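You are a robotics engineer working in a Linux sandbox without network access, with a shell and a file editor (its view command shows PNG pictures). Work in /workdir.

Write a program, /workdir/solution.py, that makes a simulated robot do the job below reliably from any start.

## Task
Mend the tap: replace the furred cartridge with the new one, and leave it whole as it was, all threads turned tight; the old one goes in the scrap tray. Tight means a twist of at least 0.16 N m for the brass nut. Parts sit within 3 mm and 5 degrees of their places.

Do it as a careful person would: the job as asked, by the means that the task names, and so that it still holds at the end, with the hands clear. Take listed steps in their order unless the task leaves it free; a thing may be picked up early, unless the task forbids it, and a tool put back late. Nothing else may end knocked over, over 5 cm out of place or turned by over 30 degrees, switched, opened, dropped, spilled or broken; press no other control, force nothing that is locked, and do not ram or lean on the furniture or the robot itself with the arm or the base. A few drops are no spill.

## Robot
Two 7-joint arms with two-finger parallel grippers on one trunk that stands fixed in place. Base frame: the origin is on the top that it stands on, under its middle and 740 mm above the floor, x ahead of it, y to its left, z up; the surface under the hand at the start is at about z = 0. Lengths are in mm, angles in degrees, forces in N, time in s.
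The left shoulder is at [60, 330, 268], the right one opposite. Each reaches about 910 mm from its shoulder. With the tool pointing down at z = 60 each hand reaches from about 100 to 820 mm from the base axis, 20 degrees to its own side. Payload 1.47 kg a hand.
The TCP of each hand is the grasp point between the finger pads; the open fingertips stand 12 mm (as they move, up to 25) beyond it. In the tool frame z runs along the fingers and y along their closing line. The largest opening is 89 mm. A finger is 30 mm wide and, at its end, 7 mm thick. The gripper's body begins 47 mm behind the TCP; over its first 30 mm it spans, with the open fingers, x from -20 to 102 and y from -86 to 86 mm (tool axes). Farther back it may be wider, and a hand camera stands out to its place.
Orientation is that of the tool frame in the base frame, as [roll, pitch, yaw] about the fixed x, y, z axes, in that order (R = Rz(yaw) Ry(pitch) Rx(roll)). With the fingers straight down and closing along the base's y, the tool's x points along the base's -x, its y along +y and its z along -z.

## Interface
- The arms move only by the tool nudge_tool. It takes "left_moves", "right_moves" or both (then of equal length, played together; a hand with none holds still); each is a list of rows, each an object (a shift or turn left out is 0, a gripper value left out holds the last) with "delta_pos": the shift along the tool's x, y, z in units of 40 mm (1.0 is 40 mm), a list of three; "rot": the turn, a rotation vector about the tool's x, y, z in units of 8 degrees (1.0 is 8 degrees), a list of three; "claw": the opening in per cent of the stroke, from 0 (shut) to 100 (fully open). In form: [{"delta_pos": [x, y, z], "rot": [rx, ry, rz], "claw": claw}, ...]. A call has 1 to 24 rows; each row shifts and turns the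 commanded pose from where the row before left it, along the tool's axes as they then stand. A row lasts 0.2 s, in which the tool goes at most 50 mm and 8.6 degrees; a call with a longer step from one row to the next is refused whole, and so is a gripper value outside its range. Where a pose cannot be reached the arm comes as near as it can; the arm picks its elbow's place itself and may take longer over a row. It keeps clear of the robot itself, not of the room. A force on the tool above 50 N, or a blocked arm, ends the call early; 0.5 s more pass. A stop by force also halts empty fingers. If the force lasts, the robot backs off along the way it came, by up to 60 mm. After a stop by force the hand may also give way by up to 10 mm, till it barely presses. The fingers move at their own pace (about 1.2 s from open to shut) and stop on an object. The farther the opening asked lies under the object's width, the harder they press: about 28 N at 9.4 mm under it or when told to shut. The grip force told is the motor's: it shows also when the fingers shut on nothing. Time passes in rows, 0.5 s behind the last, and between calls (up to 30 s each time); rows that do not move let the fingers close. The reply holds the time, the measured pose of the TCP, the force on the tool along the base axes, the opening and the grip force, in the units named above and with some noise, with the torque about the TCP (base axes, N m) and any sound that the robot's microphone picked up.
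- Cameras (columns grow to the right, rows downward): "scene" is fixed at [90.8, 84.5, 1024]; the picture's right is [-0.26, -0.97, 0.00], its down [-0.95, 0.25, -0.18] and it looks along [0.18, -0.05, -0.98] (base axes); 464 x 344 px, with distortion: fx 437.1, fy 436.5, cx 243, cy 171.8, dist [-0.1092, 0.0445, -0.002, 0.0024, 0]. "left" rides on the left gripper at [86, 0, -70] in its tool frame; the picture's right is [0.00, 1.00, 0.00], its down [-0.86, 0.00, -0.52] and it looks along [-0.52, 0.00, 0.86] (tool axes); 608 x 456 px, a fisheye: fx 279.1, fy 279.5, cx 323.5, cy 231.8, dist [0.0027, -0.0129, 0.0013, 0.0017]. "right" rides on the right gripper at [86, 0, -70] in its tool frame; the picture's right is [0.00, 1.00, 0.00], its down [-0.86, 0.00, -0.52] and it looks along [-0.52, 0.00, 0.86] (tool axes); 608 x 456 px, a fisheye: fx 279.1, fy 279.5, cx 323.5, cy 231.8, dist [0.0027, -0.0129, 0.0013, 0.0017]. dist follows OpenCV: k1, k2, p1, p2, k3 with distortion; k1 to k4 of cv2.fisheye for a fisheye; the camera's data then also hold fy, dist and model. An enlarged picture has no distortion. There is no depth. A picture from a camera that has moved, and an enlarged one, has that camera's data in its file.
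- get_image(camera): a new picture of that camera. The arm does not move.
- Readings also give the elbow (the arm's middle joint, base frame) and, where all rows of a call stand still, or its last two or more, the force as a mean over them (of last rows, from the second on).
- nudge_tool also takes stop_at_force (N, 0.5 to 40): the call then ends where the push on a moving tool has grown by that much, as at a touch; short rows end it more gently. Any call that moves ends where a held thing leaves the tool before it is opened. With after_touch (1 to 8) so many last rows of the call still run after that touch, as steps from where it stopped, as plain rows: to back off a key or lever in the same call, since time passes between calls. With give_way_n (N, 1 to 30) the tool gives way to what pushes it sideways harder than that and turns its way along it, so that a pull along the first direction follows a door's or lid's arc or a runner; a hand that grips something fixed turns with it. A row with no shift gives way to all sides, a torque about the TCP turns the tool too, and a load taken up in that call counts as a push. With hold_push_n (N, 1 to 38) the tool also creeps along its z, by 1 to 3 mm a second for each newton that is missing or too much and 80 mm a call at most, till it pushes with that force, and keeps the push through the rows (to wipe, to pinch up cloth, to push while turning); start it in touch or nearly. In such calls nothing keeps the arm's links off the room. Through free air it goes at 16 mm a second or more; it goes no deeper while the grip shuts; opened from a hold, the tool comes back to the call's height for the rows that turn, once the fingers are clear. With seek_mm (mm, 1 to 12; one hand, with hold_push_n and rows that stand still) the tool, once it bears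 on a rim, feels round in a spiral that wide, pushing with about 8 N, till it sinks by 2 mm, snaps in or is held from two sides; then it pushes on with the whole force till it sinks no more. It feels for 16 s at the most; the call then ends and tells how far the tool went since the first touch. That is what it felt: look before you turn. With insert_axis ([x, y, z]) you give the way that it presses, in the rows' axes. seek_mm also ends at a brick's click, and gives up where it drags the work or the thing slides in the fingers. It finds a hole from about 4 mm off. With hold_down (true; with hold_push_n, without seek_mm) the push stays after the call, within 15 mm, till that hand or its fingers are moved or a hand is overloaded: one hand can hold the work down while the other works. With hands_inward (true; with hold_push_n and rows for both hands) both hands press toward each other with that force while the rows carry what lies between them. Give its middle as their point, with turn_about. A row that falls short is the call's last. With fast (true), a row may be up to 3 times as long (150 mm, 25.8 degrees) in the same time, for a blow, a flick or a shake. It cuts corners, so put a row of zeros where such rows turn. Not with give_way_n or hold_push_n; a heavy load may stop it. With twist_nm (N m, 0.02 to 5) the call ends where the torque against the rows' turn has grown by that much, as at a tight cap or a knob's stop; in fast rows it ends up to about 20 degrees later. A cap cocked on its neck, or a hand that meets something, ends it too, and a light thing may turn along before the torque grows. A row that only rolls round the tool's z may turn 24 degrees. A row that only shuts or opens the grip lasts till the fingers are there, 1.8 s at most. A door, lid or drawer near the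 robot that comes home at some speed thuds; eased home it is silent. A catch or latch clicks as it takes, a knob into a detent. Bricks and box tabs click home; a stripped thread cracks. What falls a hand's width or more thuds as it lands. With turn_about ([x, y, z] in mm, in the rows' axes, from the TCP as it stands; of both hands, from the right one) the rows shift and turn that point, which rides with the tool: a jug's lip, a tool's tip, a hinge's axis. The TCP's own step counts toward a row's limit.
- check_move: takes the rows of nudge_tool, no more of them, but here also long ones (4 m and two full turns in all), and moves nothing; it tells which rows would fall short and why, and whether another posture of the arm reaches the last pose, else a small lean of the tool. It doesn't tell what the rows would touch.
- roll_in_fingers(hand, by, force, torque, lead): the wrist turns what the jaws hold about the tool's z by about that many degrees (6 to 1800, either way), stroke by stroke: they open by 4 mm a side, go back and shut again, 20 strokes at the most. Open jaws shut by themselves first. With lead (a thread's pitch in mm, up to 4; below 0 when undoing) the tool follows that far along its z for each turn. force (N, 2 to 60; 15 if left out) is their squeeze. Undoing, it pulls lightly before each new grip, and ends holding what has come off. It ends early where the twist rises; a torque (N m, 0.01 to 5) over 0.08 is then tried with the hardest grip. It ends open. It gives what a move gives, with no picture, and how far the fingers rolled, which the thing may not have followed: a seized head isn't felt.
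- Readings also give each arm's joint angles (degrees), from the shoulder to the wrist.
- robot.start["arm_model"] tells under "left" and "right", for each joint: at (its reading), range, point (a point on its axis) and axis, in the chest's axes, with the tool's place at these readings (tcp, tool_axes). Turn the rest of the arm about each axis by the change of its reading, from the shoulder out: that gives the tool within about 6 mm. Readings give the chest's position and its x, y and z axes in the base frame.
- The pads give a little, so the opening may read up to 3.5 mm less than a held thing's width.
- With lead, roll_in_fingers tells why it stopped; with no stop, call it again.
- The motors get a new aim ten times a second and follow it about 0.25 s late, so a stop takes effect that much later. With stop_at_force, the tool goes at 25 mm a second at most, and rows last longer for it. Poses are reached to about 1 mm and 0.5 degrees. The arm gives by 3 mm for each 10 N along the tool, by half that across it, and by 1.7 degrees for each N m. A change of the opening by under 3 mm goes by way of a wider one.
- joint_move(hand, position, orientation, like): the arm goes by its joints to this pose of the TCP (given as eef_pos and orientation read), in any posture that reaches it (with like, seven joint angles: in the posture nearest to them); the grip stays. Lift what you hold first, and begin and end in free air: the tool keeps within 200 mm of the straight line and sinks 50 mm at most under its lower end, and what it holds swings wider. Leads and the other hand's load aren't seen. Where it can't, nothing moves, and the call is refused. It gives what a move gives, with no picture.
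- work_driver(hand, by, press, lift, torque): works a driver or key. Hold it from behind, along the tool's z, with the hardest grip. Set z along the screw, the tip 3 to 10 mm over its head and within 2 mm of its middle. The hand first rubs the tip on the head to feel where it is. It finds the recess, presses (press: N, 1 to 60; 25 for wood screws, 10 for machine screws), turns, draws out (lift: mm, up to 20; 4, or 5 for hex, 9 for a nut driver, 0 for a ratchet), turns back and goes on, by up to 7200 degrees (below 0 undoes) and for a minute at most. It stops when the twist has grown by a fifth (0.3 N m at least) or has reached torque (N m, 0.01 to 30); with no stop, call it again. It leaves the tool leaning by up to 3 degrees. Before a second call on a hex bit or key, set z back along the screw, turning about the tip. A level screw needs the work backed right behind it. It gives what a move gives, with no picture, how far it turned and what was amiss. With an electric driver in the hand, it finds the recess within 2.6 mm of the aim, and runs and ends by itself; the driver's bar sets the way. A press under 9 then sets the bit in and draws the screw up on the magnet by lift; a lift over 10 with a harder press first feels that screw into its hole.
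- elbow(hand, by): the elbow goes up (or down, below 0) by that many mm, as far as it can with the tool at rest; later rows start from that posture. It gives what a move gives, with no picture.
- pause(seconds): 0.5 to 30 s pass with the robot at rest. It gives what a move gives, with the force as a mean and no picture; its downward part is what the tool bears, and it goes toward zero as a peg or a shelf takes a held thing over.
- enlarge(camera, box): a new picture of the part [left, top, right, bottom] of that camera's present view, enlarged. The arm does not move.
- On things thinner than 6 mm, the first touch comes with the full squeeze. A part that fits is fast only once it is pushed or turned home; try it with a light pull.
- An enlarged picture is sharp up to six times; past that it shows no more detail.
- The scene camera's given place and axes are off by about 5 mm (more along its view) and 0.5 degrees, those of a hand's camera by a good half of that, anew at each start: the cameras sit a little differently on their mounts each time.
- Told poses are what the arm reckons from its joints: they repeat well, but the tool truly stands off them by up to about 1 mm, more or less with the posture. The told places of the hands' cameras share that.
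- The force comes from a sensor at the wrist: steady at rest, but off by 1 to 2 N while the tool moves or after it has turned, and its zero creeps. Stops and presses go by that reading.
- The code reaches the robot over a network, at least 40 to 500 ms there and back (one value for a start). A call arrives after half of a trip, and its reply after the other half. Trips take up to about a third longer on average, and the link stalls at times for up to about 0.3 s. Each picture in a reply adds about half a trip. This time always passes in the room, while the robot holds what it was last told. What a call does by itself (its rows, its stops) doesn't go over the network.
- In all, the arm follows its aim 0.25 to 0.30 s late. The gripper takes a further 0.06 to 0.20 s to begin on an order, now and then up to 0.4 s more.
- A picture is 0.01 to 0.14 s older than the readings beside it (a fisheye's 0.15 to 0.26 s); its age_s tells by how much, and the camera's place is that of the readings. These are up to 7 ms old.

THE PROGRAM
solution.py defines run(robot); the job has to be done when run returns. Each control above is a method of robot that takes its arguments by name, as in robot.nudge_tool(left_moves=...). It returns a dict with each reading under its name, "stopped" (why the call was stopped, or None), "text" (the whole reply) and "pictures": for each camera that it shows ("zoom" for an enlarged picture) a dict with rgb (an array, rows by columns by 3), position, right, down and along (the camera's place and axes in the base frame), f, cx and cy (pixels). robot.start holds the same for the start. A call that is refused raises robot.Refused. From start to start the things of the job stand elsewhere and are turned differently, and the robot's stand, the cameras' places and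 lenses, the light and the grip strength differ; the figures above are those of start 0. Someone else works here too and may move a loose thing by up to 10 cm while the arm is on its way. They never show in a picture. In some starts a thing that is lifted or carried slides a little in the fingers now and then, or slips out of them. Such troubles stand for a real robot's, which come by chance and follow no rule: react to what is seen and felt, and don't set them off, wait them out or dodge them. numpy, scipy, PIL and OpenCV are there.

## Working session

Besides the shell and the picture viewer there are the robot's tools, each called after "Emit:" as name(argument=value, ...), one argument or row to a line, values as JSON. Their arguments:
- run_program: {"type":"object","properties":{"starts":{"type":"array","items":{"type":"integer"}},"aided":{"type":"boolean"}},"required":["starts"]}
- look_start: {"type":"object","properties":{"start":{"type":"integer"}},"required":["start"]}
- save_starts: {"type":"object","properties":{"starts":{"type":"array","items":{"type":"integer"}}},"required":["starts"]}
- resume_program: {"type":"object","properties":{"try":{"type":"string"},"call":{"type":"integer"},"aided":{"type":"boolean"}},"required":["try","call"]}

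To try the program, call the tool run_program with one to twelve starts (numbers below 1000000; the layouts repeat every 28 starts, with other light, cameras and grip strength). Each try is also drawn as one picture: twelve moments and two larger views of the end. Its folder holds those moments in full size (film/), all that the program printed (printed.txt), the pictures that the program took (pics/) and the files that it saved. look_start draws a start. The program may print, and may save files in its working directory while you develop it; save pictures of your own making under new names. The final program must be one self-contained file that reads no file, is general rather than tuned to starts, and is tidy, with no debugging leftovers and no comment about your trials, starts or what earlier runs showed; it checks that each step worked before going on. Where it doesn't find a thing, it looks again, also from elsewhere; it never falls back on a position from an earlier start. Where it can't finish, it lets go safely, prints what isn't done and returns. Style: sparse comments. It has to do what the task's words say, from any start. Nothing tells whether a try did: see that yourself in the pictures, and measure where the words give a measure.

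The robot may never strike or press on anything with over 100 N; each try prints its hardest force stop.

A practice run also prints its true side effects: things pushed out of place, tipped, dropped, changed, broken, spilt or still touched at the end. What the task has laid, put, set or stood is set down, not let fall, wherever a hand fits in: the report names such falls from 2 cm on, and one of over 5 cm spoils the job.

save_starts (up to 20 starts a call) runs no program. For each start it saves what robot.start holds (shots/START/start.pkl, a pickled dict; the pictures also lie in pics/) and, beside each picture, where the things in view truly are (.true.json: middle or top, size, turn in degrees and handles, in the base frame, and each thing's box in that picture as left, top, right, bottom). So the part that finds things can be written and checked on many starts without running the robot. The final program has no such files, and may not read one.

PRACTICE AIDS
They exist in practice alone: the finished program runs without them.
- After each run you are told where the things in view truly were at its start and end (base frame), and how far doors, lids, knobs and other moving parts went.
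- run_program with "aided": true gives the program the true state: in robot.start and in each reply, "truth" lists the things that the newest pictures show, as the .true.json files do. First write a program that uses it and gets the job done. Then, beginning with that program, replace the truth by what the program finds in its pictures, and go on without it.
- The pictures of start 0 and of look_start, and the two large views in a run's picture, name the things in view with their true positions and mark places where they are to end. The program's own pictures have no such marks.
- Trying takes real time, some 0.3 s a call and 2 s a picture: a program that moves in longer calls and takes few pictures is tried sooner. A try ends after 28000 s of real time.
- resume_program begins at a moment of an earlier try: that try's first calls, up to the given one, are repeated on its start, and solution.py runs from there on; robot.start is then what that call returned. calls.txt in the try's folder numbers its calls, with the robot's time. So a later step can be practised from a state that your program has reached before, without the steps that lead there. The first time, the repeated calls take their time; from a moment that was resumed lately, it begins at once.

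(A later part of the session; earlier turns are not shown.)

```bash
cd /workdir; cat src/z_dev.py; cat dev.py; cat mont.py
```

```text
# ---- development logging ----
import os, time, traceback
np.set_printoptions(precision=2, suppress=True, linewidth=200)
DEV = dict(truth={}, clock=0, n=0, depth=0, last={})
NAMES = {'cap': 'lever cap', 'lever': 'tap lever', 'shroud': 'chrome shroud', 'nut': 'brass nut'}
def _true(part):
    t = DEV['truth'].get(NAMES.get(part.name, part.name))
    return 'true %s yaw %s tilt %s @%.0f' % (t['centre'], t['yaw'], t['tilt'], t['at']) if t else ''
class Spy:
    def __init__(s, r): s.r, s.start, s.Refused = r, r.start, r.Refused
    def __getattr__(s, name):
        def call(**k):
            r = getattr(s.r, name)(**k); DEV['n'] += 1; DEV['clock'] = r.get('clock', DEV['clock'])
            for t in r.get('truth') or []:
                if 'centre' in t:
                    o = DEV['truth'].get(t['name'])
                    if o and np.linalg.norm(np.subtract(o['centre'], t['centre'])) > 6 and t['centre'][2] < 100 and o['centre'][2] < 100: print('      !! moved', t['name'], o['centre'], t['centre'], t['tilt'])
                    DEV['truth'][t['name']] = dict(t, at=DEV['clock'])
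            if name == 'check_move' and 'short' in r['text']: print('      check:', r['text'][:140])
            return r
        return call
def _wrap(cls, name, after=None, before=None):
    f = getattr(cls, name)
    def g(self, *a, **k):
        if before: before(self, *a, **k)
        r = f(self, *a, **k)
        if after: after(self, r, *a, **k)
        return r
    setattr(cls, name, g)
_read = Hand.read
def _rd(s, r):
    _read(s, r)
    if not hasattr(s, 'aim'): return
    extra = [l[:230] for l in r['text'].split('\n') if not l.startswith(('left_', 'right_', 'chest', 'clock', 'right joints', 'left joints'))]
    print('%3d %6.1f %s' % (DEV['n'], r['clock'], s.side[0]), s.pose.pos, 'e', s.pose.pos - s.aim.pos, 'yaw %.1f lean %.1f' % (s.pose.yaw, 180 - s.pose.lean), 'F', s.force, 'M', s.moment, 'w', s.width, 'J7 %d' % s.wrist, ' | '.join(extra).replace('the force on the tool changed by as much as was asked; the commanded pose now lies on', 'FORCE')[:260])
Hand.read = _rd
def _fit(v, r, stack, *a, **k):
    if DEV['depth']: return
    print('      fit n=%d pos %s lean %.1f yaw %.1f match %.2f' % (DEV['n'], r.pose.pos, r.pose.lean, r.pose.yaw, r.match))
    key = DEV['n']; im, best = DEV['last'].get(key, (None, -1))
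    if r.match <= best: return
    DEV['last'] = {key: (None, r.match)}
    im = v.rgb[..., ::-1].copy(); _, px, n = v.outline(stack, r.pose); g, w = v.nearest_edges(px, n, 2)
    for p, gg, ww in zip(px, g, w): cv2.circle(im, tuple(int(c) for c in np.rint(p * 8)), 12, (0, 255, 0) if ww > .5 and abs(gg) < 1.2 else (255, 0, 255), -1, cv2.LINE_AA, 3)
    cv2.putText(im, '%d %s %.2f' % (key, DEV.get('step', ''), r.match), (3, 24), 0, .8, (0, 255, 255), 2)
    cv2.imwrite('fit_%03d.jpg' % key, im)
_wrap(View, 'fit', _fit)
def _in(*a, **k): DEV['depth'] += 1
def _out(v, r, stack, *a, **k): DEV['depth'] -= 1; _fit(v, r, stack)
_wrap(View, 'best_fit', _out, _in)
for _n in 'survey calibrate take park scrap mount stand_up search unscrew tighten let_go'.split():
    def _b(s, *a, _n=_n, **k):
        DEV['step'] = _n + ' ' + (a[0].name if a and isinstance(a[0], Part) else ''); print('##', DEV['step'], 'cpu %.0f' % time.process_time())
    _wrap(Job, _n, before=_b)
_wrap(Job, 'calibrate', lambda s, r: print('   CAL', s.hand.mount_error, s.tap.pos, s.tap.yaw, _true(CAP)))
_wrap(Job, 'look_at', lambda s, r, part, pose: print('   SEEN', part.name, r and r(part.middle), _true(part)))
_wrap(Job, 'look_in_hand', lambda s, r: print('   HELD', s.part.name, r, s.held.pos, turn_of(s.held.rot @ down(0)), _true(s.part)))
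_wrap(Job, 'sight_tap', lambda s, r: print('   TAP', s.tap.pos, '%.1f' % s.tap.yaw))
_wrap(Job, 'sight_tray', lambda s, r: print('   TRAY', s.tray.pos, '%.1f' % s.tray.yaw, r))
_wrap(Job, 'is_bare', lambda s, r, *a: print('   BARE', r, a))
_wrap(Job, 'lower', lambda s, r, part, tool: print('   LOWER', part.name, r, s.hand.pose.pos - tool.pos))
_run = run
def run(robot):
    try: _run(Spy(robot))
    except Exception: traceback.print_exc(file=__import__('sys').stdout)
    print('\n' * 3 + 'END', DEV['n'], DEV['clock'])
import pickle,cv2,numpy as np,glob,time
from mont import mont
np.set_printoptions(precision=2,suppress=True,linewidth=170)
def load(*names):
    g={'__name__':'__main__'}
    exec(compile(''.join(open('src/'+n).read() for n in names),'sol','exec'),g);return g
def pic(l):
    p=dict(l['pic']);p['rgb']=cv2.imdecode(p.pop('png'),1)[...,::-1].copy();return p
def truth(l,name):
    return next((t for t in l['truth'] or [] if t['name']==name and 'centre' in t),None)
def overlay(view,fits,text='',k=1):
    im=cv2.resize(view.rgb[...,::-1].copy(),None,fx=k,fy=k,interpolation=cv2.INTER_CUBIC)
    for stack,pose in fits:
        _,px,n=view.outline(stack,pose);g,w=view.nearest_edges(px,n,2)
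        for p,gg,ww in zip(px,g,w):
            cv2.circle(im,tuple(np.rint(((p+.5)*k-.5)*8).astype(int)),12,(0,255,0) if ww>.5 and abs(gg)<1.2 else (255,0,255),-1,cv2.LINE_AA,3)
    cv2.putText(im,text,(3,16),0,.55,(0,255,255),2)
    return im
import json
def filepic(f):
    d=json.load(open(f[:-4]+'.json'));d['rgb']=cv2.imread(f)[...,::-1].copy();return d
import sys,cv2,numpy as np
def mont(files,out,cols=3,w=None,rot=False):
    ims=[cv2.imread(f) if isinstance(f,str) else f for f in files]
    if rot: ims=[cv2.rotate(i,cv2.ROTATE_180) for i in ims]
    if w: ims=[cv2.resize(i,(w,int(i.shape[0]*w/i.shape[1])),interpolation=cv2.INTER_AREA if w<i.shape[1] else cv2.INTER_CUBIC) for i in ims]
    H=max(i.shape[0] for i in ims);W=max(i.shape[1] for i in ims)
    rows=(len(ims)+cols-1)//cols
    o=np.zeros((rows*H,cols*W,3),np.uint8)
    for k,i in enumerate(ims):
        o[k//cols*H:k//cols*H+i.shape[0],k%cols*W:k%cols*W+i.shape[1]]=i
        if isinstance(files[k],str): cv2.putText(o,'/'.join(files[k].split('/')[-3:]).replace('/pics',''),(k%cols*W+3,k//cols*H+14),0,0.45,(0,255,0),1)
    cv2.imwrite(out,o)
if __name__=='__main__':
    mont(sys.argv[4:],sys.argv[1],int(sys.argv[2]),int(sys.argv[3]) or None)
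```

Emit:
run_program(
  starts=[0,1,2,6],
  aided=true,
)

```text
start 0: the program ran to its end; ended at 510 s after 268 calls; force stops 0; side effects: none; picture: runs/017_start0/film.png
truly, at the start (base frame, mm): mixer tap middle [321.0, 179.0, 72.0], turned -96.0 degrees; new cartridge middle [377.0, -71.0, 50.0], turned 25.0 degrees; chrome shroud middle [316.0, 131.0, 146.0], turned -96.0 degrees; tap lever middle [319.0, 165.0, 181.0], turned -96.0 degrees; lever cap middle [316.0, 131.0, 198.0], turned -96.0 degrees; scrap tray top [267.0, -156.0, 12.0], turned 79.0 degrees; mixer tap leaflet middle [612.0, 118.0, 133.0], turned -91.0 degrees; blue work board middle [343.0, 94.0, 4.0], turned -89.0 degrees; scrap tray middle [267.0, -156.0, 22.0], turned 79.0 degrees
truly, at the end (base frame, mm): mixer tap middle [319.0, 178.0, 72.0], turned -96.0 degrees; new cartridge middle [315.0, 131.0, 159.0], turned -13.0 degrees; chrome shroud middle [314.0, 131.0, 146.0], turned -30.0 degrees; tap lever middle [367.0, -9.0, 18.0], turned -123.0 degrees; lever cap middle [239.0, -25.0, 15.0], turned -95.0 degrees; furred cartridge middle [265.0, -156.0, 54.0], turned -102.0 degrees; scrap tray top [266.0, -156.0, 12.0], turned 79.0 degrees; scrap tray middle [266.0, -156.0, 22.0], turned 79.0 degrees; blue work board middle [342.0, 93.0, 4.0], turned -89.0 degrees; mixer tap leaflet middle [612.0, 118.0, 133.0], turned -91.0 degrees
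251.3] e [ 0.05 -0.18  0.56] yaw 70.9 lean 0.7 F [-0.1  0.2 -1.2] M [-0.05  0.    0.  ] w 44.0 J7 -4 
Stopped: the tap is no longer seen. Not done: fit the lever, fit the cap
## let_go  cpu 18
256  488.1 r [268.6 119.5 251.4] e [ 0.04 -0.04  0.3 ] yaw 70.9 lean 0.7 F [-0.4  0.4 -1.2] M [-0.07 -0.05  0.  ] w 44.0 J7 -4 
## park lever cpu 18
258  491.6 r [412.7 -73.7 251. ] e [-0.41 -0.4  -0.1 ] yaw 60.8 lean 0.2 F [-0.2  0.  -0.9] M [-0.01 -0.02  0.  ] w 44.0 J7 -26 
   BARE True (array([348., -36.,   8.]), 34)
260  494.1 r [347.6 -36.6 251.3] e [-0.07  0.03  0.2 ] yaw 60.8 lean 0.3 F [ 0.1 -0.2 -1. ] M [0.02 0.04 0.01] w 44.0 J7 -19 
261  496.7 r [347.9 -36.3  93.8] e [ 0.23  0.33 -0.29] yaw 60.8 lean 0.2 F [-0.1 -0.1 -1.1] M [0.02 0.   0.  ] w 44.0 J7 -14 
      fit n=262 pos [347.3  -36.15  67.56] lean 2.3 yaw 59.8 match 0.58
      fit n=262 pos [352.75 -26.53  75.48] lean 5.5 yaw 60.2 match 0.24
      fit n=262 pos [347.24 -36.23  67.48] lean 2.4 yaw 59.8 match 0.57
      fit n=262 pos [349.01 -33.07  67.86] lean 12.5 yaw 59.9 match 0.21
      fit n=262 pos [343.81 -42.75  66.08] lean 15.3 yaw 59.6 match 0.18
      fit n=262 pos [351.22 -28.95  66.11] lean 23.9 yaw 61.0 match 0.13
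      fit n=262 pos [338.2  -52.04  58.6 ] lean 24.7 yaw 60.5 match 0.13
      fit n=262 pos [344.59 -39.27  78.55] lean 35.1 yaw 60.1 match 0.16
      fit n=262 pos [341.92 -45.74  69.1 ] lean 35.3 yaw 59.7 match 0.12
   HELD lever True [ 0.38 -0.01 26.21] [ 0.13 -2.53  0.91] true [367.0, -8.0, 77.0] yaw -123.0 tilt 2 @497
      !! moved tap lever [367.0, -8.0, 77.0] [367.0, -9.0, 32.0] 0
263  499.5 r [347.6 -38.1  48.4] e [ 0.4  -0.79  0.23] yaw 60.7 lean 2.6 F [-0.1  0.  -1. ] M [-0.01  0.    0.  ] w 44.0 J7 -11 
      !! moved tap lever [367.0, -9.0, 32.0] [367.0, -9.0, 18.0] 0
264  502.4 r [348.  -37.7  33.8] e [ 0.8  -0.39 13.63] yaw 60.7 lean 2.6 F [0.3 0.3 0.3] M [-0.02  0.05  0.  ] w 44.0 J7 -10 stopped in row 11 (right hand): FORCE the row's line, as far along as the tool got
265  503.8 r [347.9 -37.7  33.8] e [-0.1  0.   0. ] yaw 60.7 lean 2.6 F [ 0.  -0.1  0.2] M [0. 0. 0.] w 60.0 J7 -10 
266  505.2 r [348.  -37.7  33.8] e [0. 0. 0.] yaw 60.7 lean 2.6 F [0.  0.2 0.1] M [-0.03 -0.01  0.  ] w 76.0 J7 -10 
267  508.5 r [347.8 -37.5 244.7] e [-0.2  0.2 -0.3] yaw 60.7 lean 2.6 F [-0.2  0.2 -0.4] M [-0.04 -0.03 -0.01] w 76.0 J7 -20 
268  510.3 r [348.1 -37.3 315. ] e [0.3 0.2 0.3] yaw 60.7 lean 2.6 F [-0.2 -0.2 -0.1] M [ 0.03 -0.03 -0.02] w 76.0 J7 -20 



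END 268 510.3

start 1: the program ran to its end; ended at 136 s after 85 calls; force stops 0; side effects: none; picture: runs/017_start1/film.png
truly, at the start (base frame, mm): mixer tap middle [276.0, 178.0, 72.0], turned -104.0 degrees; new cartridge middle [95.0, -58.0, 17.0], turned -88.0 degrees; chrome shroud middle [264.0, 132.0, 146.0], turned -104.0 degrees; tap lever middle [273.0, 165.0, 181.0], turned -104.0 degrees; lever cap middle [264.0, 132.0, 198.0], turned -104.0 degrees; scrap tray top [331.0, -94.0, 12.0], turned -87.0 degrees; mixer tap leaflet middle [564.0, 157.0, 133.0], turned -91.0 degrees; scrap tray middle [331.0, -94.0, 22.0], turned -87.0 degrees; blue work board middle [285.0, 125.0, 4.0], turned -87.0 degrees
truly, at the end (base frame, mm): mixer tap middle [276.0, 178.0, 72.0], turned -104.0 degrees; new cartridge middle [95.0, -58.0, 17.0], turned -88.0 degrees; chrome shroud middle [264.0, 132.0, 146.0], turned -104.0 degrees; tap lever middle [522.0, -436.0, 10.0], turned 153.0 degrees; lever cap middle [205.0, -23.0, 15.0], turned -96.0 degrees; furred cartridge middle [265.0, 132.0, 159.0], turned -104.0 degrees; scrap tray top [331.0, -94.0, 12.0], turned -87.0 degrees
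 0.63 -0.39 -1.06] yaw -89.7 lean 2.1 F [-0.1  0.4 -0.8] M [-0.04 -0.02 -0.02] w 44.1 J7 99 
 72  113.6 r [ 129.4 -119.6  249.2] e [ 0.63 -0.39 -1.36] yaw -90.1 lean 2.7 F [-0.2 -0.1 -1.1] M [ 0.03 -0.03  0.01] w 44.1 J7 100 
   BARE False (array([ 204., -120.,    8.]), 34)
 75  118.4 r [ 453.8 -485.1  250. ] e [ 0.09 -0.35 -0.56] yaw -30.1 lean 2.5 F [ 0.1  0.1 -1.2] M [0.   0.01 0.  ] w 44.1 J7 6 
   BARE True (array([ 492., -420.,    0.]), 34)
 77  120.7 r [ 491.2 -419.8  250.4] e [-0.07  0.04 -0.16] yaw -30.2 lean 2.5 F [ 0.2 -0.3 -1. ] M [0.05 0.02 0.01] w 44.1 J7 16 
 78  123.1 r [ 491.1 -419.5   85.3] e [-0.17  0.34 -0.25] yaw -30.1 lean 2.4 F [-0.1  0.1 -1. ] M [-0.01 -0.02  0.01] w 44.1 J7 20 
      fit n=79 pos [ 492.21 -420.35   59.3 ] lean 3.4 yaw -29.3 match 0.55
      fit n=79 pos [ 501.5  -425.89   66.6 ] lean 6.2 yaw -30.4 match 0.25
      fit n=79 pos [ 492.21 -420.35   59.3 ] lean 3.4 yaw -30.5 match 0.53
      fit n=79 pos [ 496.09 -422.76   59.8 ] lean 15.2 yaw -30.5 match 0.21
      fit n=79 pos [ 484.   -414.86   53.53] lean 13.7 yaw -29.4 match 0.17
      fit n=79 pos [ 499.68 -424.87   57.25] lean 24.6 yaw -31.4 match 0.14
      fit n=79 pos [ 480.29 -412.88   52.54] lean 21.0 yaw -29.1 match 0.14
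      fit n=79 pos [ 490.66 -417.92   66.59] lean 35.7 yaw -30.4 match 0.13
      fit n=79 pos [ 475.2  -410.57   52.62] lean 34.1 yaw -30.3 match 0.14
   HELD lever True [-0.61 -0.54 25.7 ] [-0.16 -5.94 -0.78] true [523.0, -435.0, 68.0] yaw 153.0 tilt 4 @123
      !! moved tap lever [523.0, -435.0, 68.0] [522.0, -436.0, 24.0] 0
 80  125.7 r [ 489.3 -419.3   39.6] e [-0.61  0.19 -0.03] yaw -30.6 lean 6.0 F [ 0.   0.2 -1.2] M [-0.02 -0.01 -0.01] w 44.1 J7 28 
      !! moved tap lever [522.0, -436.0, 24.0] [522.0, -436.0, 10.0] 0
 81  128.7 r [ 489.7 -419.2   25.4] e [-0.21  0.29 13.77] yaw -30.6 lean 6.0 F [-0.3 -0.1  0.4] M [ 0.04 -0.01  0.01] w 44.1 J7 31 stopped in row 12 (right hand): FORCE the row's line, as far along as the tool got
 82  129.9 r [ 489.6 -419.2   25.4] e [-0.1  0.   0. ] yaw -30.6 lean 6.0 F [0. 0. 0.] M [0.   0.01 0.  ] w 60.1 J7 31 
 83  131.2 r [ 489.6 -419.2   25.3] e [-0.1  0.  -0.1] yaw -30.6 lean 6.0 F [0.1 0.  0. ] M [0.01 0.02 0.01] w 76.0 J7 31 
 84  134.6 r [ 489.4 -420.2  245.5] e [-0.3 -1.   0.5] yaw -30.6 lean 6.0 F [ 0.  -0.1 -0.1] M [0.01 0.   0.  ] w 76.0 J7 17 
 85  136.2 r [ 489.3 -420.2  315.5] e [-0.1  0.   0. ] yaw -30.6 lean 6.1 F [0.7 0.1 0.2] M [-0.01  0.1  -0.01] w 76.0 J7 17 



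END 85 136.2

start 2: the program ran to its end; ended at 544 s after 290 calls; force stops 0; side effects: none; picture: runs/017_start2/film.png
truly, at the start (base frame, mm): mixer tap middle [318.0, 83.0, 72.0], turned -62.0 degrees; new cartridge middle [261.0, -197.0, 50.0], turned 48.0 degrees; chrome shroud middle [341.0, 41.0, 146.0], turned -62.0 degrees; tap lever middle [325.0, 71.0, 181.0], turned -62.0 degrees; lever cap middle [341.0, 41.0, 198.0], turned -62.0 degrees; scrap tray top [388.0, -137.0, 12.0], turned 74.0 degrees; blue work board middle [325.0, 30.0, 4.0], turned -82.0 degrees; mixer tap leaflet middle [615.0, 30.0, 133.0], turned -90.0 degrees; scrap tray middle [388.0, -137.0, 22.0], turned 74.0 degrees
truly, at the end (base frame, mm): mixer tap middle [317.0, 82.0, 72.0], turned -62.0 degrees; new cartridge middle [339.0, 40.0, 159.0], turned 48.0 degrees; chrome shroud middle [340.0, 40.0, 146.0], turned -62.0 degrees; tap lever middle [323.0, 70.0, 181.0], turned -62.0 degrees; lever cap middle [339.0, 39.0, 198.0], turned -107.0 degrees; furred cartridge middle [387.0, -138.0, 54.0], turned -75.0 degrees; scrap tray top [387.0, -139.0, 12.0], turned 74.0 degrees; blue work board middle [324.0, 28.0, 4.0], turned -82.0 degrees; scrap tray middle [387.0, -139.0, 22.0], turned 74.0 degrees; mixer tap leaflet middle [615.0, 30.0, 133.0], turned -90.0 degrees
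0.03  0.  ] w 48.3 J7 -93 
275  512.7 r [ 250.1 -120.4   56. ] e [0.28 0.24 0.08] yaw 135.0 lean 0.2 F [ 0.2  0.3 -0.3] M [-0.05  0.01  0.02] w 48.3 J7 -92 
276  514.6 r [ 250.  -120.7   35.8] e [ 0.18 -0.06  0.08] yaw 135.0 lean 0.2 F [-0.3 -0.1 -0.1] M [ 0.02 -0.06 -0.01] w 48.3 J7 -91 
277  516.3 r [ 250.1 -120.6   36. ] e [0.24 0.06 0.26] yaw 135.0 lean 0.2 F [ 0.  -0.2  0. ] M [ 0.05 -0.02 -0.01] w 24.0 J7 -92 
278  519.4 r [ 249.7 -121.   253.3] e [-0.16 -0.34  0.22] yaw 135.0 lean 0.2 F [ 0.1 -0.1 -0.5] M [ 0.02  0.01 -0.02] w 24.0 J7 -93 
## mount cap cpu 18
279  521.9 r [351.   18.3 253.5] e [-0.94  0.55  0.42] yaw 117.7 lean 0.3 F [ 0.  -0.2 -0.1] M [ 0.04  0.01 -0.01] w 24.0 J7 -68 
      fit n=280 pos [351.81  18.1  224.63] lean 0.5 yaw 117.6 match 0.72
   HELD cap True [-0.81  0.43 28.98] [-0.05 -0.35 -0.02] true [351.0, 18.0, 232.0] yaw -106.0 tilt 0 @522
      fit n=281 pos [340.13  40.49  -0.17] lean 0.0 yaw 117.4 match 0.41
   TAP [340.13  40.49  -0.17] 117.4
282  524.4 r [338.9  40.5 253.9] e [-0.64 -0.03  0.72] yaw 117.6 lean 0.4 F [-0.1  0.  -0.3] M [ 0.   -0.02  0.  ] w 24.0 J7 -65 
283  526.1 r [339.1  40.9 233.5] e [-0.44  0.37 -0.31] yaw 117.6 lean 0.4 F [ 0.1 -0.1  0.2] M [ 0.01  0.02 -0.02] w 24.0 J7 -65 
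284  529.2 r [339.4  40.4 226.7] e [-0.14 -0.13 10.89] yaw 117.6 lean 0.4 F [ 0.  -0.3  0.6] M [ 0.   -0.01  0.01] w 24.0 J7 -65 stopped in row 12 (right hand): FORCE the row's line, as far along as the tool got
285  533.6 r [340.1  39.4 220.5] e [ 0.7 -1.  -6.2] yaw 117.4 lean 0.6 F [-1.  -0.6  1.9] M [ 0.   -0.03  0.01] w 24.0 J7 -65 the right tool went since the first touch: [0.5, -1.2, -6.0] | stopped in row 2 (right hand): it sank and bears again, or is held from two sides; the commanded pose is now the measured one
   LOWER cap True [ 0.56 -1.13  0.69]
286  537.5 r [340.   39.5 219.3] e [-0.1  0.1  6.8] yaw 117.5 lean 0.5 F [-6.  -7.8 14.1] M [-0.12  0.16  0.02] w 24.0 J7 -65 heard: snap
287  539.2 r [339.9  39.4 219.3] e [-0.2  0.   6.8] yaw 117.5 lean 0.7 F [0. 0. 0.] M [0.01 0.   0.02] w 40.0 J7 -65 
288  541.3 r [340.2  39.6 251.6] e [ 0.1  0.2 -0.4] yaw 117.5 lean 0.8 F [-0.2 -0.1 -0.1] M [ 0.01 -0.03  0.01] w 40.0 J7 -65 
      fit n=289 pos [339.97  39.75 190.95] lean 0.3 yaw 117.4 match 0.79
   SEEN cap [339.94  39.76 197.95] true [339.0, 39.0, 198.0] yaw -107.0 tilt 0 @541
290  543.5 r [340.1  39.8 321.3] e [-0.1  0.2 -0.3] yaw 117.5 lean 0.8 F [-0.3 -0.4 -0.3] M [ 0.06 -0.04  0.02] w 40.0 J7 -66 



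END 290 543.5

start 6: the program ran to its end; ended at 474 s after 269 calls; force stops 0; side effects: none; picture: runs/017_start6/film.png
truly, at the start (base frame, mm): mixer tap middle [345.0, 150.0, 72.0], turned -88.0 degrees; new cartridge middle [394.0, -85.0, 50.0], turned 176.0 degrees; chrome shroud middle [347.0, 103.0, 146.0], turned -88.0 degrees; tap lever middle [345.0, 137.0, 181.0], turned -88.0 degrees; lever cap middle [347.0, 103.0, 198.0], turned -88.0 degrees; scrap tray top [297.0, -164.0, 12.0], turned 1.0 degrees; mixer tap leaflet middle [613.0, 54.0, 133.0], turned -90.0 degrees; blue work board middle [346.0, 50.0, 4.0], turned -91.0 degrees; scrap tray middle [297.0, -164.0, 22.0], turned 1.0 degrees
truly, at the end (base frame, mm): mixer tap middle [345.0, 150.0, 72.0], turned -88.0 degrees; new cartridge middle [346.0, 102.0, 159.0], turned 163.0 degrees; chrome shroud middle [346.0, 102.0, 146.0], turned -161.0 degrees; tap lever middle [345.0, 136.0, 181.0], turned -88.0 degrees; lever cap middle [347.0, 102.0, 198.0], turned -88.0 degrees; furred cartridge middle [295.0, -168.0, 54.0], turned -28.0 degrees; scrap tray top [297.0, -165.0, 12.0], turned 1.0 degrees; blue work board middle [346.0, 49.0, 4.0], turned -91.0 degrees; mixer tap leaflet middle [613.0, 54.0, 133.0], turned -90.0 degrees; scrap tray middle [297.0, -165.0, 22.0], turned 1.0 degrees
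5] e [0.27 0.03 0.5 ] yaw 92.5 lean 0.3 F [ 0.3  0.2 -0.1] M [-0.02  0.03 -0.01] w 48.4 J7 -43 
      fit n=253 pos [251.87 -36.3    7.72] lean 0.4 yaw 92.5 match 0.94
   SEEN cap [251.88 -36.28  14.72] true [253.0, -35.0, 15.0] yaw -88.0 tilt 0 @444
254  445.7 r [251.7 -36.4 133.6] e [-0.17 -0.1   0.43] yaw 92.5 lean 0.3 F [0.4 0.  0.1] M [0.01 0.05 0.  ] w 48.4 J7 -43 
255  447.5 r [251.7 -36.   55.6] e [-0.17  0.3  -0.12] yaw 92.5 lean 0.0 F [ 0.1 -0.1  0.1] M [0.02 0.02 0.01] w 48.4 J7 -37 
256  449.3 r [252.2 -36.3  36.4] e [0.33 0.   0.88] yaw 92.5 lean 0.1 F [ 0.   0.  -0.2] M [ 0.    0.   -0.01] w 48.4 J7 -34 
257  450.9 r [252.1 -36.4  36.3] e [ 0.15 -0.1   0.56] yaw 92.5 lean 0.1 F [ 0.  -0.2 -0.1] M [ 0.03  0.   -0.01] w 24.1 J7 -34 
258  454.0 r [252.  -36.6 254.1] e [ 0.05 -0.3   0.52] yaw 92.4 lean 0.0 F [ 0.   0.3 -0.3] M [-0.05  0.   -0.01] w 24.1 J7 -44 
## mount cap cpu 16
259  456.4 r [346.5  75.2 254. ] e [ 0.01 -0.45  0.42] yaw 92.5 lean 0.1 F [ 0.   0.  -0.6] M [ 0.    0.   -0.01] w 24.1 J7 -36 
      fit n=260 pos [346.41  74.7  224.88] lean 0.8 yaw 92.3 match 0.74
   HELD cap True [ 0.3   0.11 29.24] [ 0.17 -0.37  0.14] true [347.0, 76.0, 233.0] yaw -88.0 tilt 0 @456
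      fit n=261 pos [345.24 101.06   0.02] lean 0.0 yaw 92.4 match 0.46
   TAP [345.24 101.06   0.02] 92.3
262  458.8 r [345.4  99.8 254.1] e [ 0.13 -0.82  0.42] yaw 92.4 lean 0.5 F [ 0.3 -0.1 -0.4] M [ 0.01  0.03 -0.01] w 24.1 J7 -32 
263  460.4 r [345.3  99.7 234.8] e [ 0.03 -0.92  0.55] yaw 92.4 lean 0.4 F [0.  0.6 0.1] M [-0.09  0.    0.  ] w 24.1 J7 -32 
264  464.7 r [346.1 101.  220.5] e [0.83 0.38 4.25] yaw 92.4 lean 0.4 F [-0.3 -0.3  0.9] M [ 0.02 -0.02  0.01] w 24.1 J7 -32 stopped in row 19 (right hand): FORCE the row's line, as far along as the tool got
   LOWER cap True [0.83 0.38 0.25]
265  468.6 r [345.7 100.9 219.3] e [-0.4 -0.1  6.8] yaw 92.4 lean 0.7 F [-1.5 -3.2 11.3] M [-0.01  0.05  0.03] w 24.1 J7 -32 heard: snap
266  470.2 r [345.7 100.9 219.2] e [-0.4 -0.1  6.7] yaw 92.4 lean 0.7 F [-0.2 -0.4  0. ] M [ 0.06 -0.02  0.01] w 40.0 J7 -32 
267  472.2 r [345.9 100.4 251.6] e [-0.2 -0.6 -0.4] yaw 92.4 lean 0.2 F [ 0.1 -0.4 -0.4] M [0.06 0.02 0.  ] w 40.0 J7 -32 
      fit n=268 pos [345.77 101.19 190.8 ] lean 0.2 yaw 92.3 match 0.78
   SEEN cap [345.77 101.21 197.8 ] true [347.0, 102.0, 198.0] yaw -88.0 tilt 0 @472
269  474.2 r [346.3  99.8 321.5] e [ 0.4 -0.6 -0.1] yaw 92.4 lean 0.2 F [ 0.  -0.4 -0.2] M [ 0.06  0.   -0.01] w 40.0 J7 -33 



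END 269 474.2
```

```bash
cd /workdir; cut -c1-260 runs/017_start0/printed.txt | grep -v '^      fit n=\(26[0-9]\)' | head -330 | awk 'NR<=120'
```

```text
## survey  cpu 1
  1    2.5 l [260.7 560.4 399.9] e [ 0.7  0.4 -0.1] yaw -179.9 lean 0.1 F [ 0.3 -0.6 -0.4] M [ 0.09  0.03 -0.02] w 88.8 J7 -164 
  2    4.7 r [329.3  59.7 399.6] e [-0.7 -0.3 -0.4] yaw 165.3 lean 19.9 F [ 0.1 -0.5 -0.1] M [ 0.07  0.02 -0.03] w 88.8 J7 -116 
  4    8.0 r [ 329.6 -220.1  399.9] e [-0.4 -0.1 -0.1] yaw 164.9 lean 19.9 F [ 0.3 -0.2 -0.3] M [ 0.03  0.05 -0.01] w 88.8 J7 -146 
  6   11.8 r [367.7 128.  400.6] e [0.7 0.  0.6] yaw 164.9 lean 19.9 F [ 0.4 -0.3  0.4] M [ 0.03  0.03 -0.01] w 88.8 J7 -110 
      fit n=8 pos [314.67 131.    -3.32] lean 0.0 yaw 0.0 match 0.63
      fit n=8 pos [314.7  130.88  -6.5 ] lean 0.0 yaw 84.8 match 0.62
## calibrate  cpu 2
  9   15.6 r [315.2 130.4 400.1] e [ 0.5  -0.48  0.1 ] yaw 159.7 lean 0.1 F [0.1 0.  1.2] M [0. 0. 0.] w 88.8 J7 -97 
      fit n=10 pos [315.94 130.49  -3.08] lean 0.0 yaw 84.8 match 0.59
 11   18.7 r [315.1 130.6 265.4] e [ 0.4  -0.28  0.4 ] yaw 159.7 lean 0.2 F [ 0.  -0.1  1.5] M [0.02 0.   0.  ] w 88.8 J7 -97 
      fit n=12 pos [314.94 130.78  -2.83] lean 0.0 yaw 84.8 match 0.62
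 13   24.1 r [315.  130.7 265.6] e [ 0.3  -0.18  0.6 ] yaw 40.1 lean 0.1 F [ 0.9 -1.   5.6] M [ 0.14  0.13 -0.01] w 88.8 J7 20 
      fit n=14 pos [313.18 132.94  -2.77] lean 0.0 yaw 84.8 match 0.58
 15   29.6 r [315.  130.7 265.4] e [ 0.3  -0.18  0.4 ] yaw -79.8 lean 0.1 F [ 1.  -0.7  4.9] M [0.11 0.14 0.  ] w 88.8 J7 140 
      fit n=16 pos [316.06 133.3   -2.67] lean 0.0 yaw 84.8 match 0.60
 17   35.0 r [315.  130.2 399.5] e [ 0.3  -0.68 -0.5 ] yaw 39.8 lean 0.3 F [ 0.9 -1.2  5.8] M [ 0.17  0.12 -0.01] w 88.8 J7 20 
      fit n=18 pos [312.51 132.12  -2.97] lean 0.0 yaw 84.8 match 0.54
 19   38.7 r [314.7 131.2 264.6] e [-0.    0.32 -0.4 ] yaw 84.9 lean 0.3 F [ 1.  -1.1  4.7] M [ 0.16  0.13 -0.01] w 88.8 J7 -23 
      fit n=20 pos [313.03 131.26  -2.79] lean 0.0 yaw 84.8 match 0.60
   CAL [ 1.65  1.72 -2.8   0.36 -0.06 -0.07] [314.69 132.29   0.  ] 84.83509573816981 true [316.0, 131.0, 198.0] yaw -96.0 tilt 0 @39
## search new cartridge cpu 4
 21   43.0 r [ 329.4 -100.5  399.7] e [-0.6 -0.5 -0.3] yaw 165.0 lean 19.8 F [-0.1 -0.3  0.5] M [ 0.04 -0.04 -0.01] w 88.8 J7 -130 
      fit n=23 pos [375.08 -67.8    8.59] lean 0.3 yaw 0.0 match 0.68
      fit n=23 pos [382.96 -57.68  28.8 ] lean 91.1 yaw 52.7 match 0.12
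## take cap cpu 5
 24   48.3 r [314.9 131.6 253.4] e [ 0.21 -0.69  0.4 ] yaw 84.9 lean 0.0 F [ 1.4 -0.8  4.4] M [ 0.12  0.2  -0.01] w 47.2 J7 -22 
      fit n=25 pos [314.65 131.83 190.62] lean 0.2 yaw 84.8 match 0.77
   SEEN cap [314.64 131.85 197.62] true [316.0, 131.0, 198.0] yaw -96.0 tilt 0 @48
 26   49.8 r [314.9 131.5 253.4] e [ 0.25 -0.33  0.3 ] yaw 84.9 lean 0.0 F [ 1.1 -1.   4.9] M [ 0.14  0.16 -0.01] w 47.2 J7 -22 
 27   51.2 r [314.8 131.6 238. ] e [ 0.15 -0.23 -0.62] yaw 84.9 lean 0.0 F [ 1.2 -1.   4.6] M [0.14 0.17 0.  ] w 47.2 J7 -22 
 28   53.2 r [315.2 131.3 218.1] e [ 0.55 -0.53 -0.32] yaw 84.9 lean 0.0 F [ 0.  -0.1 -0.2] M [0.02 0.   0.  ] w 47.2 J7 -23 
 29   54.7 r [315.2 131.3 218.2] e [ 0.41 -0.4  -0.14] yaw 84.9 lean 0.0 F [-0.4  0.1 -0.5] M [ 0.   -0.07  0.  ] w 24.0 J7 -23 
 30   57.1 r [315.3 131.9 232.7] e [0.51 0.2  0.12] yaw 84.9 lean 0.1 F [ 0.1  0.  -0.3] M [ 0.01  0.01 -0.01] w 24.0 J7 -23 heard: pop
 31   58.6 r [314.9 131.4 252.3] e [ 0.11 -0.3  -0.28] yaw 84.9 lean 0.0 F [ 0.   0.3 -0.2] M [-0.03 -0.01  0.  ] w 24.0 J7 -23 
## park cap cpu 5
 33   61.9 r [240.4 -24.4 252.7] e [-0.15  0.13  0.12] yaw 84.9 lean 0.0 F [0.1 0.3 0.1] M [-0.04  0.02  0.  ] w 24.0 J7 -26 
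   BARE True (array([240., -24.,   8.]), 24)
 35   63.6 r [240.4 -24.3 252.7] e [-0.15  0.23  0.12] yaw 84.9 lean 0.0 F [0. 0. 0.] M [0.   0.01 0.  ] w 24.0 J7 -26 
 36   66.2 r [240.2 -24.5  95.4] e [-0.35  0.03 -0.18] yaw 84.9 lean 0.0 F [-0.2  0.4 -0.2] M [-0.06 -0.03  0.  ] w 24.0 J7 -26 
      fit n=37 pos [239.3  -24.1   67.52] lean 0.3 yaw 84.8 match 0.74
   HELD cap True [ 0.44 -0.01 27.8 ] [-0.1  -0.41  0.05] true [241.0, -24.0, 75.0] yaw -96.0 tilt 0 @66
      !! moved lever cap [241.0, -24.0, 75.0] [240.0, -25.0, 30.0] 0
 38   68.5 r [239.5 -25.   50.1] e [-0.5  -0.36  0.31] yaw 84.9 lean 0.3 F [ 0.1  0.2 -0.2] M [-0.03  0.02  0.  ] w 24.0 J7 -25 
      !! moved lever cap [240.0, -25.0, 30.0] [240.0, -24.0, 15.0] 0
 39   71.5 r [239.6 -24.5  34.9] e [-0.4   0.14 13.11] yaw 84.9 lean 0.4 F [0.3 0.2 0. ] M [-0.01  0.04  0.  ] w 24.0 J7 -25 stopped in row 11 (right hand): FORCE the row's line, as far along as the tool got
 40   72.8 r [239.5 -24.5  34.8] e [-0.1  0.  -0.1] yaw 84.9 lean 0.3 F [0.2 0.  0.1] M [0.   0.03 0.  ] w 40.0 J7 -25 
## take lever cpu 6
 41   75.2 r [239.9 -24.1 244.9] e [ 0.3  0.4 -0.1] yaw 84.9 lean 0.4 F [-0.2  0.2 -0.4] M [-0.03 -0.03 -0.01] w 40.0 J7 -27 
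 42   77.3 r [315.8 132.  244.4] e [ 1.11 -0.29 -0.6 ] yaw 84.9 lean 0.2 F [ 0.1 -0.1  0.1] M [ 0.01  0.   -0.01] w 40.0 J7 -23 
 43   78.7 r [314.3 132.4 239.3] e [-0.39  0.11  0.5 ] yaw 84.9 lean 0.2 F [ 0.3 -0.2  0.2] M [ 0.02  0.04 -0.01] w 68.0 J7 -22 
      fit n=44 pos [314.44 131.86 170.75] lean 1.5 yaw 85.0 match 0.59
   SEEN lever [314.43 132.13 180.75] true [319.0, 165.0, 180.0] yaw -96.0 tilt 2 @79
 45   80.2 r [314.5 131.6 238.9] e [ 0.06 -0.26 -0.07] yaw 84.9 lean 0.3 F [ 0.4  0.4 -0.4] M [-0.07  0.05 -0.02] w 68.0 J7 -22 
 46   81.6 r [314.6 131.6 225.2] e [ 0.16 -0.26  0.45] yaw 84.9 lean 0.2 F [-0.5 -0.2  0. ] M [ 0.04 -0.07 -0.01] w 68.0 J7 -22 
 47   83.7 r [314.8 131.9 196.2] e [ 0.36  0.04 -0.35] yaw 84.9 lean 0.2 F [-0.3  0.2  0. ] M [-0.04 -0.06  0.  ] w 68.0 J7 -22 
 48   85.8 r [315.  131.8 196.4] e [ 0.47 -0.07 -0.06] yaw 84.9 lean 0.1 F [ 0.3 -0.5 -0.5] M [0.04 0.03 0.  ] w 44.0 J7 -22 
 49   88.3 r [314.9 131.8 231. ] e [ 0.37 -0.07  0.35] yaw 84.9 lean 0.1 F [-0.1  0.  -0.7] M [-0.03 -0.02  0.  ] w 44.0 J7 -22 
 50   89.9 r [315.1 131.8 250.8] e [ 0.57 -0.07  0.15] yaw 84.9 lean 0.1 F [ 0.1  0.4 -0.8] M [-0.08  0.01  0.  ] w 44.0 J7 -22 
## park lever cpu 6
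 52   93.0 r [221.1   9.3 251.1] e [ 0.   -0.17  0.45] yaw 60.0 lean 1.7 F [ 0.  -0.2 -0.4] M [0.01 0.   0.  ] w 44.0 J7 2 
   BARE True (array([156.,  48.,   0.]), 34)
 54   95.6 r [156.   47.1 250.9] e [-0.21  0.03  0.25] yaw 59.9 lean 1.7 F [0.3 0.1 0.2] M [-0.03  0.05 -0.01] w 44.0 J7 11 
 55   98.1 r [155.5  46.5  85.8] e [-0.71 -0.57  0.16] yaw 59.9 lean 1.5 F [ 0.  -0.1  0.3] M [0. 0. 0.] w 44.0 J7 15 
      fit n=56 pos [154.87  47.33  60.1 ] lean 0.7 yaw 59.4 match 0.54
      fit n=56 pos [160.36  56.63  68.34] lean 7.2 yaw 61.0 match 0.21
      fit n=56 pos [150.25  39.94  53.21] lean 5.4 yaw 60.4 match 0.29
      fit n=56 pos [156.64  49.37  51.8 ] lean 15.6 yaw 60.4 match 0.16
      fit n=56 pos [146.55  32.87  49.05] lean 13.7 yaw 60.2 match 0.17
      fit n=56 pos [158.68  53.91  52.71] lean 24.2 yaw 60.1 match 0.10
      fit n=56 pos [151.47  41.19  61.15] lean 23.4 yaw 59.7 match 0.15
      fit n=56 pos [161.46  61.94  48.13] lean 34.5 yaw 59.1 match 0.13
      fit n=56 pos [148.61  36.56  61.39] lean 36.1 yaw 60.0 match 0.14
   HELD lever True [ 0.42 -0.02 25.71] [ 0.17 -1.53  0.42] true [174.0, 76.0, 71.0] yaw -121.0 tilt 1 @98
      !! moved tap lever [174.0, 76.0, 71.0] [173.0, 76.0, 24.0] 0
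 57  100.8 r [154.9  46.5  39.8] e [-0.5  -0.57  0.11] yaw 60.4 lean 1.4 F [0.1 0.3 0.3] M [-0.05  0.01  0.  ] w 44.0 J7 19 
      !! moved tap lever [173.0, 76.0, 24.0] [174.0, 77.0, 10.0] 0
 58  103.8 r [155.2  47.1  25.1] e [-0.2   0.03 13.41] yaw 60.4 lean 1.5 F [-0.3  0.1 -0.5] M [ 0.   -0.05  0.01] w 44.0 J7 21 stopped in row 11 (right hand): FORCE the row's line, as far along as the tool got
 59  105.1 r [155.2  47.1  25. ] e [ 0.   0.  -0.1] yaw 60.4 lean 1.5 F [-0.2 -0.3 -0.1] M [ 0.05 -0.03  0.  ] w 60.5 J7 21 
## take shroud cpu 7
 60  107.5 r [155.8  47.7 245. ] e [0.6 0.6 0. ] yaw 60.4 lean 1.5 F [ 0.  -0.2  0.1] M [0.02 0.   0.  ] w 60.5 J7 10 
 61  109.6 r [314.5 132.4 244.1] e [-0.19  0.11 -0.9 ] yaw 84.7 lean 0.1 F [-0.3 -0.5 -0.9] M [ 0.06 -0.05  0.  ] w 60.5 J7 -21 
 62  111.6 r [314.2 131.7 217. ] e [-0.49 -0.59  0.  ] yaw 84.7 lean 0.1 F [-0.2 -0.2 -0.6] M [ 0.03 -0.03  0.01] w 78.4 J7 -21 
      fit n=63 pos [314.58 131.86 122.68] lean 0.2 yaw 84.8 match 0.67
   SEEN shroud [314.53 131.91 145.68] true [316.0, 131.0, 146.0] yaw -96.0 tilt 0 @112
 64  113.1 r [314.4 131.6 217.1] e [-0.18 -0.26  0.1 ] yaw 84.7 lean 0.4 F [ 0.  -0.2 -0.9] M [0.02 0.   0.01] w 78.4 J7 -22 
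 65  114.5 r [314.3 131.7 202.8] e [-0.28 -0.16  0.12] yaw 84.7 lean 0.4 F [-0.3 -0.1 -1.1] M [ 0.01 -0.05  0.01] w 78.4 J7 -21 
 66  117.0 r [314.5 131.3 165.1] e [-0.08 -0.56  0.02] yaw 84.7 lean 0.1 F [ 0.  -0.4  0.1] M [0.06 0.01 0.  ] w 78.4 J7 -20 
 67  119.2 r [314.5 131.3 165.3] e [-0.06 -0.42  0.22] yaw 84.7 lean 0.1 F [ 0.2 -0.4  0.1] M [0.06 0.05 0.  ] w 54.1 J7 -20 
 68  122.1 r [314.5 131.6 207.4] e [-0.06 -0.12  0.78] yaw 84.7 lean 0.1 F [ 0.1  0.  -0.3] M [0.   0.01 0.  ] w 54.1 J7 -21 
 69  123.8 r [314.8 131.8 267.9] e [0.24 0.08 0.28] yaw 84.7 lean 0.1 F [ 0.4  0.5 -0.2] M [-0.08  0.05  0.  ] w 54.1 J7 -21 
## park shroud cpu 8
 71  127.8 r [312.5 -24.7 268.1] e [ 0.02 -0.39  0.48] yaw 150.0 lean 0.2 F [-0.8  0.9 -3.2] M [-0.13 -0.11  0.01] w 54.1 J7 -99 
   BARE True (array([312., -24.,   8.]), 39)
 73  129.5 r [312.4 -24.9 267.9] e [-0.08 -0.59  0.28] yaw 150.0 lean 0.4 F [-0.8  1.  -3. ] M [-0.15 -0.11  0.  ] w 54.1 J7 -100 
 74  132.1 r [312.6 -24.1 110.4] e [ 0.12  0.21 -0.22] yaw 149.9 lean 0.2 F [-0.6  0.9 -3.1] M [-0.14 -0.09  0.01] w 54.1 J7 -99 
      fit n=75 pos [311.7  -23.87  67.59] lean 0.0 yaw 150.0 match 0.68
   HELD shroud True [ 0.85 -0.02 42.85] [ 0.01  0.13 -0.13] true [313.0, -24.0, 91.0] yaw -30.0 tilt 0 @132
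      !! moved chrome shroud [313.0, -24.0, 91.0] [312.0, -24.0, 45.0] 0
 76  134.4 r [312.3 -24.1  64.4] e [-0.35  0.26 -0.45] yaw 149.9 lean 0.2 F [-0.8  0.8 -3.2] M [-0.13 -0.12  0.01] w 54.1 J7 -99 
      !! moved chrome shroud [312.0, -24.0, 45.0] [312.0, -24.0, 31.0] 0
 77  137.6 r [312.1 -24.1  50.2] e [-0.55  0.26 13.35] yaw 149.9 lean 0.2 F [ 0.  -0.1  0.5] M [0.   0.02 0.  ] w 54.1 J7 -98 stopped in row 12 (right hand): FORCE the row's line, as far along as the tool got
 78  139.0 r [312.1 -24.2  50.2] e [ 0.  -0.1  0. ] yaw 149.9 lean 0.2 F [-0.1 -0.1  0.1] M [ 0.02 -0.02  0.  ] w 70.1 J7 -98 
## take nut cpu 8
 79  141.3 r [312.4 -24.3 244.8] e [ 0.3 -0.2 -0.2] yaw 149.9 lean 0.2 F [0.1 0.1 0. ] M [-0.01  0.02 -0.01] w 70.1 J7 -100 
 80  144.3 r [315.7 132.9 244.1] e [ 1.01  0.61 -0.9 ] yaw 85.2 lean 0.4 F [ 0.5 -0.5  3. ] M [ 0.08  0.06 -0.01] w 70.1 J7 -22 
 81  146.2 r [314.8 132.4 208.4] e [0.11 0.11 0.  ] yaw 84.6 lean 0.1 F [ 0.4 -0.9  3. ] M [0.14 0.05 0.  ] w 70.7 J7 -21 
      fit n=82 pos [314.65 132.14 127.11] lean 0.1 yaw 84.8 match 0.68
   SEEN nut [314.62 132.11 143.61] true [316.0, 131.0, 144.0] yaw -96.0 tilt 0 @146
 83  147.8 r [314.9 132.4 208.4] e [0.25 0.26 0.  ] yaw 84.6 lean 0.1 F [ 0.5 -1.   2.9] M [0.15 0.08 0.  ] w 70.7 J7 -21 
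 84  149.2 r [314.7 132.5 194.6] e [0.05 0.36 0.49] yaw 84.6 lean 0.1 F [ 0.5 -0.8  3.4] M [0.14 0.07 0.  ] w 70.7 J7 -21 
 85  151.5 r [314.5 132.1 163.3] e [-0.15 -0.04 -0.12] yaw 84.6 lean 0.1 F [-0.1  0.1 -0.3] M [-0.02 -0.01  0.  ] w 70.7 J7 -20 
 86  153.6 r [315.4 132.  163.4] e [ 0.79 -0.13  0.01] yaw 84.9 lean 0.1 F [ 2.6  0.  -0.4] M [-0.02  0.02  0.04] w 47.7 J7 -21 
## unscrew  cpu 9
 87  154.9 r [314.4 132.2 163.3] e [-0.21  0.07 -0.09] yaw 84.9 lean 0.1 F [-0.2 -0.4 -0.1] M [ 0.05 -0.03  0.  ] w 62.1 J7 -21 
 88  155.9 r [314.5 132.2 163.3] e [-0.15  0.06 -0.12] yaw 84.9 lean 0.1 F [ 0.1 -0.1 -0.3] M [ 0.02  0.01 -0.01] w 62.1 J7 -21 
 89  157.8 r [314.3 132.4 163.4] e [-0.31  0.25  0.01] yaw -46.3 lean 0.1 F [0.2 0.  0.9] M [-0.01  0.03  0.01] w 62.1 J7 106 
 90  159.4 r [314.6 132.6 163.5] e [-0.01  0.45  0.11] yaw -46.3 lean 0.1 F [ 0.4 -0.3  1. ] M [0.02 0.05 0.  ] w 47.2 J7 106 
 91  162.4 r [315.9 132.2 164.7] e [1.29 0.04 0.31] yaw -166.1 lean 0.1 F [ 1.7  0.8 -5.2] M [-0.17 -0.15 -0.01] w 46.7 J7 -127 
 92  163.7 r [314.9 132.4 164.6] e [0.29 0.24 0.21] yaw -166.1 lean 0.1 F [-1.2  1.1 -5.7] M [-0.17 -0.18  0.  ] w 62.4 J7 -127 
```

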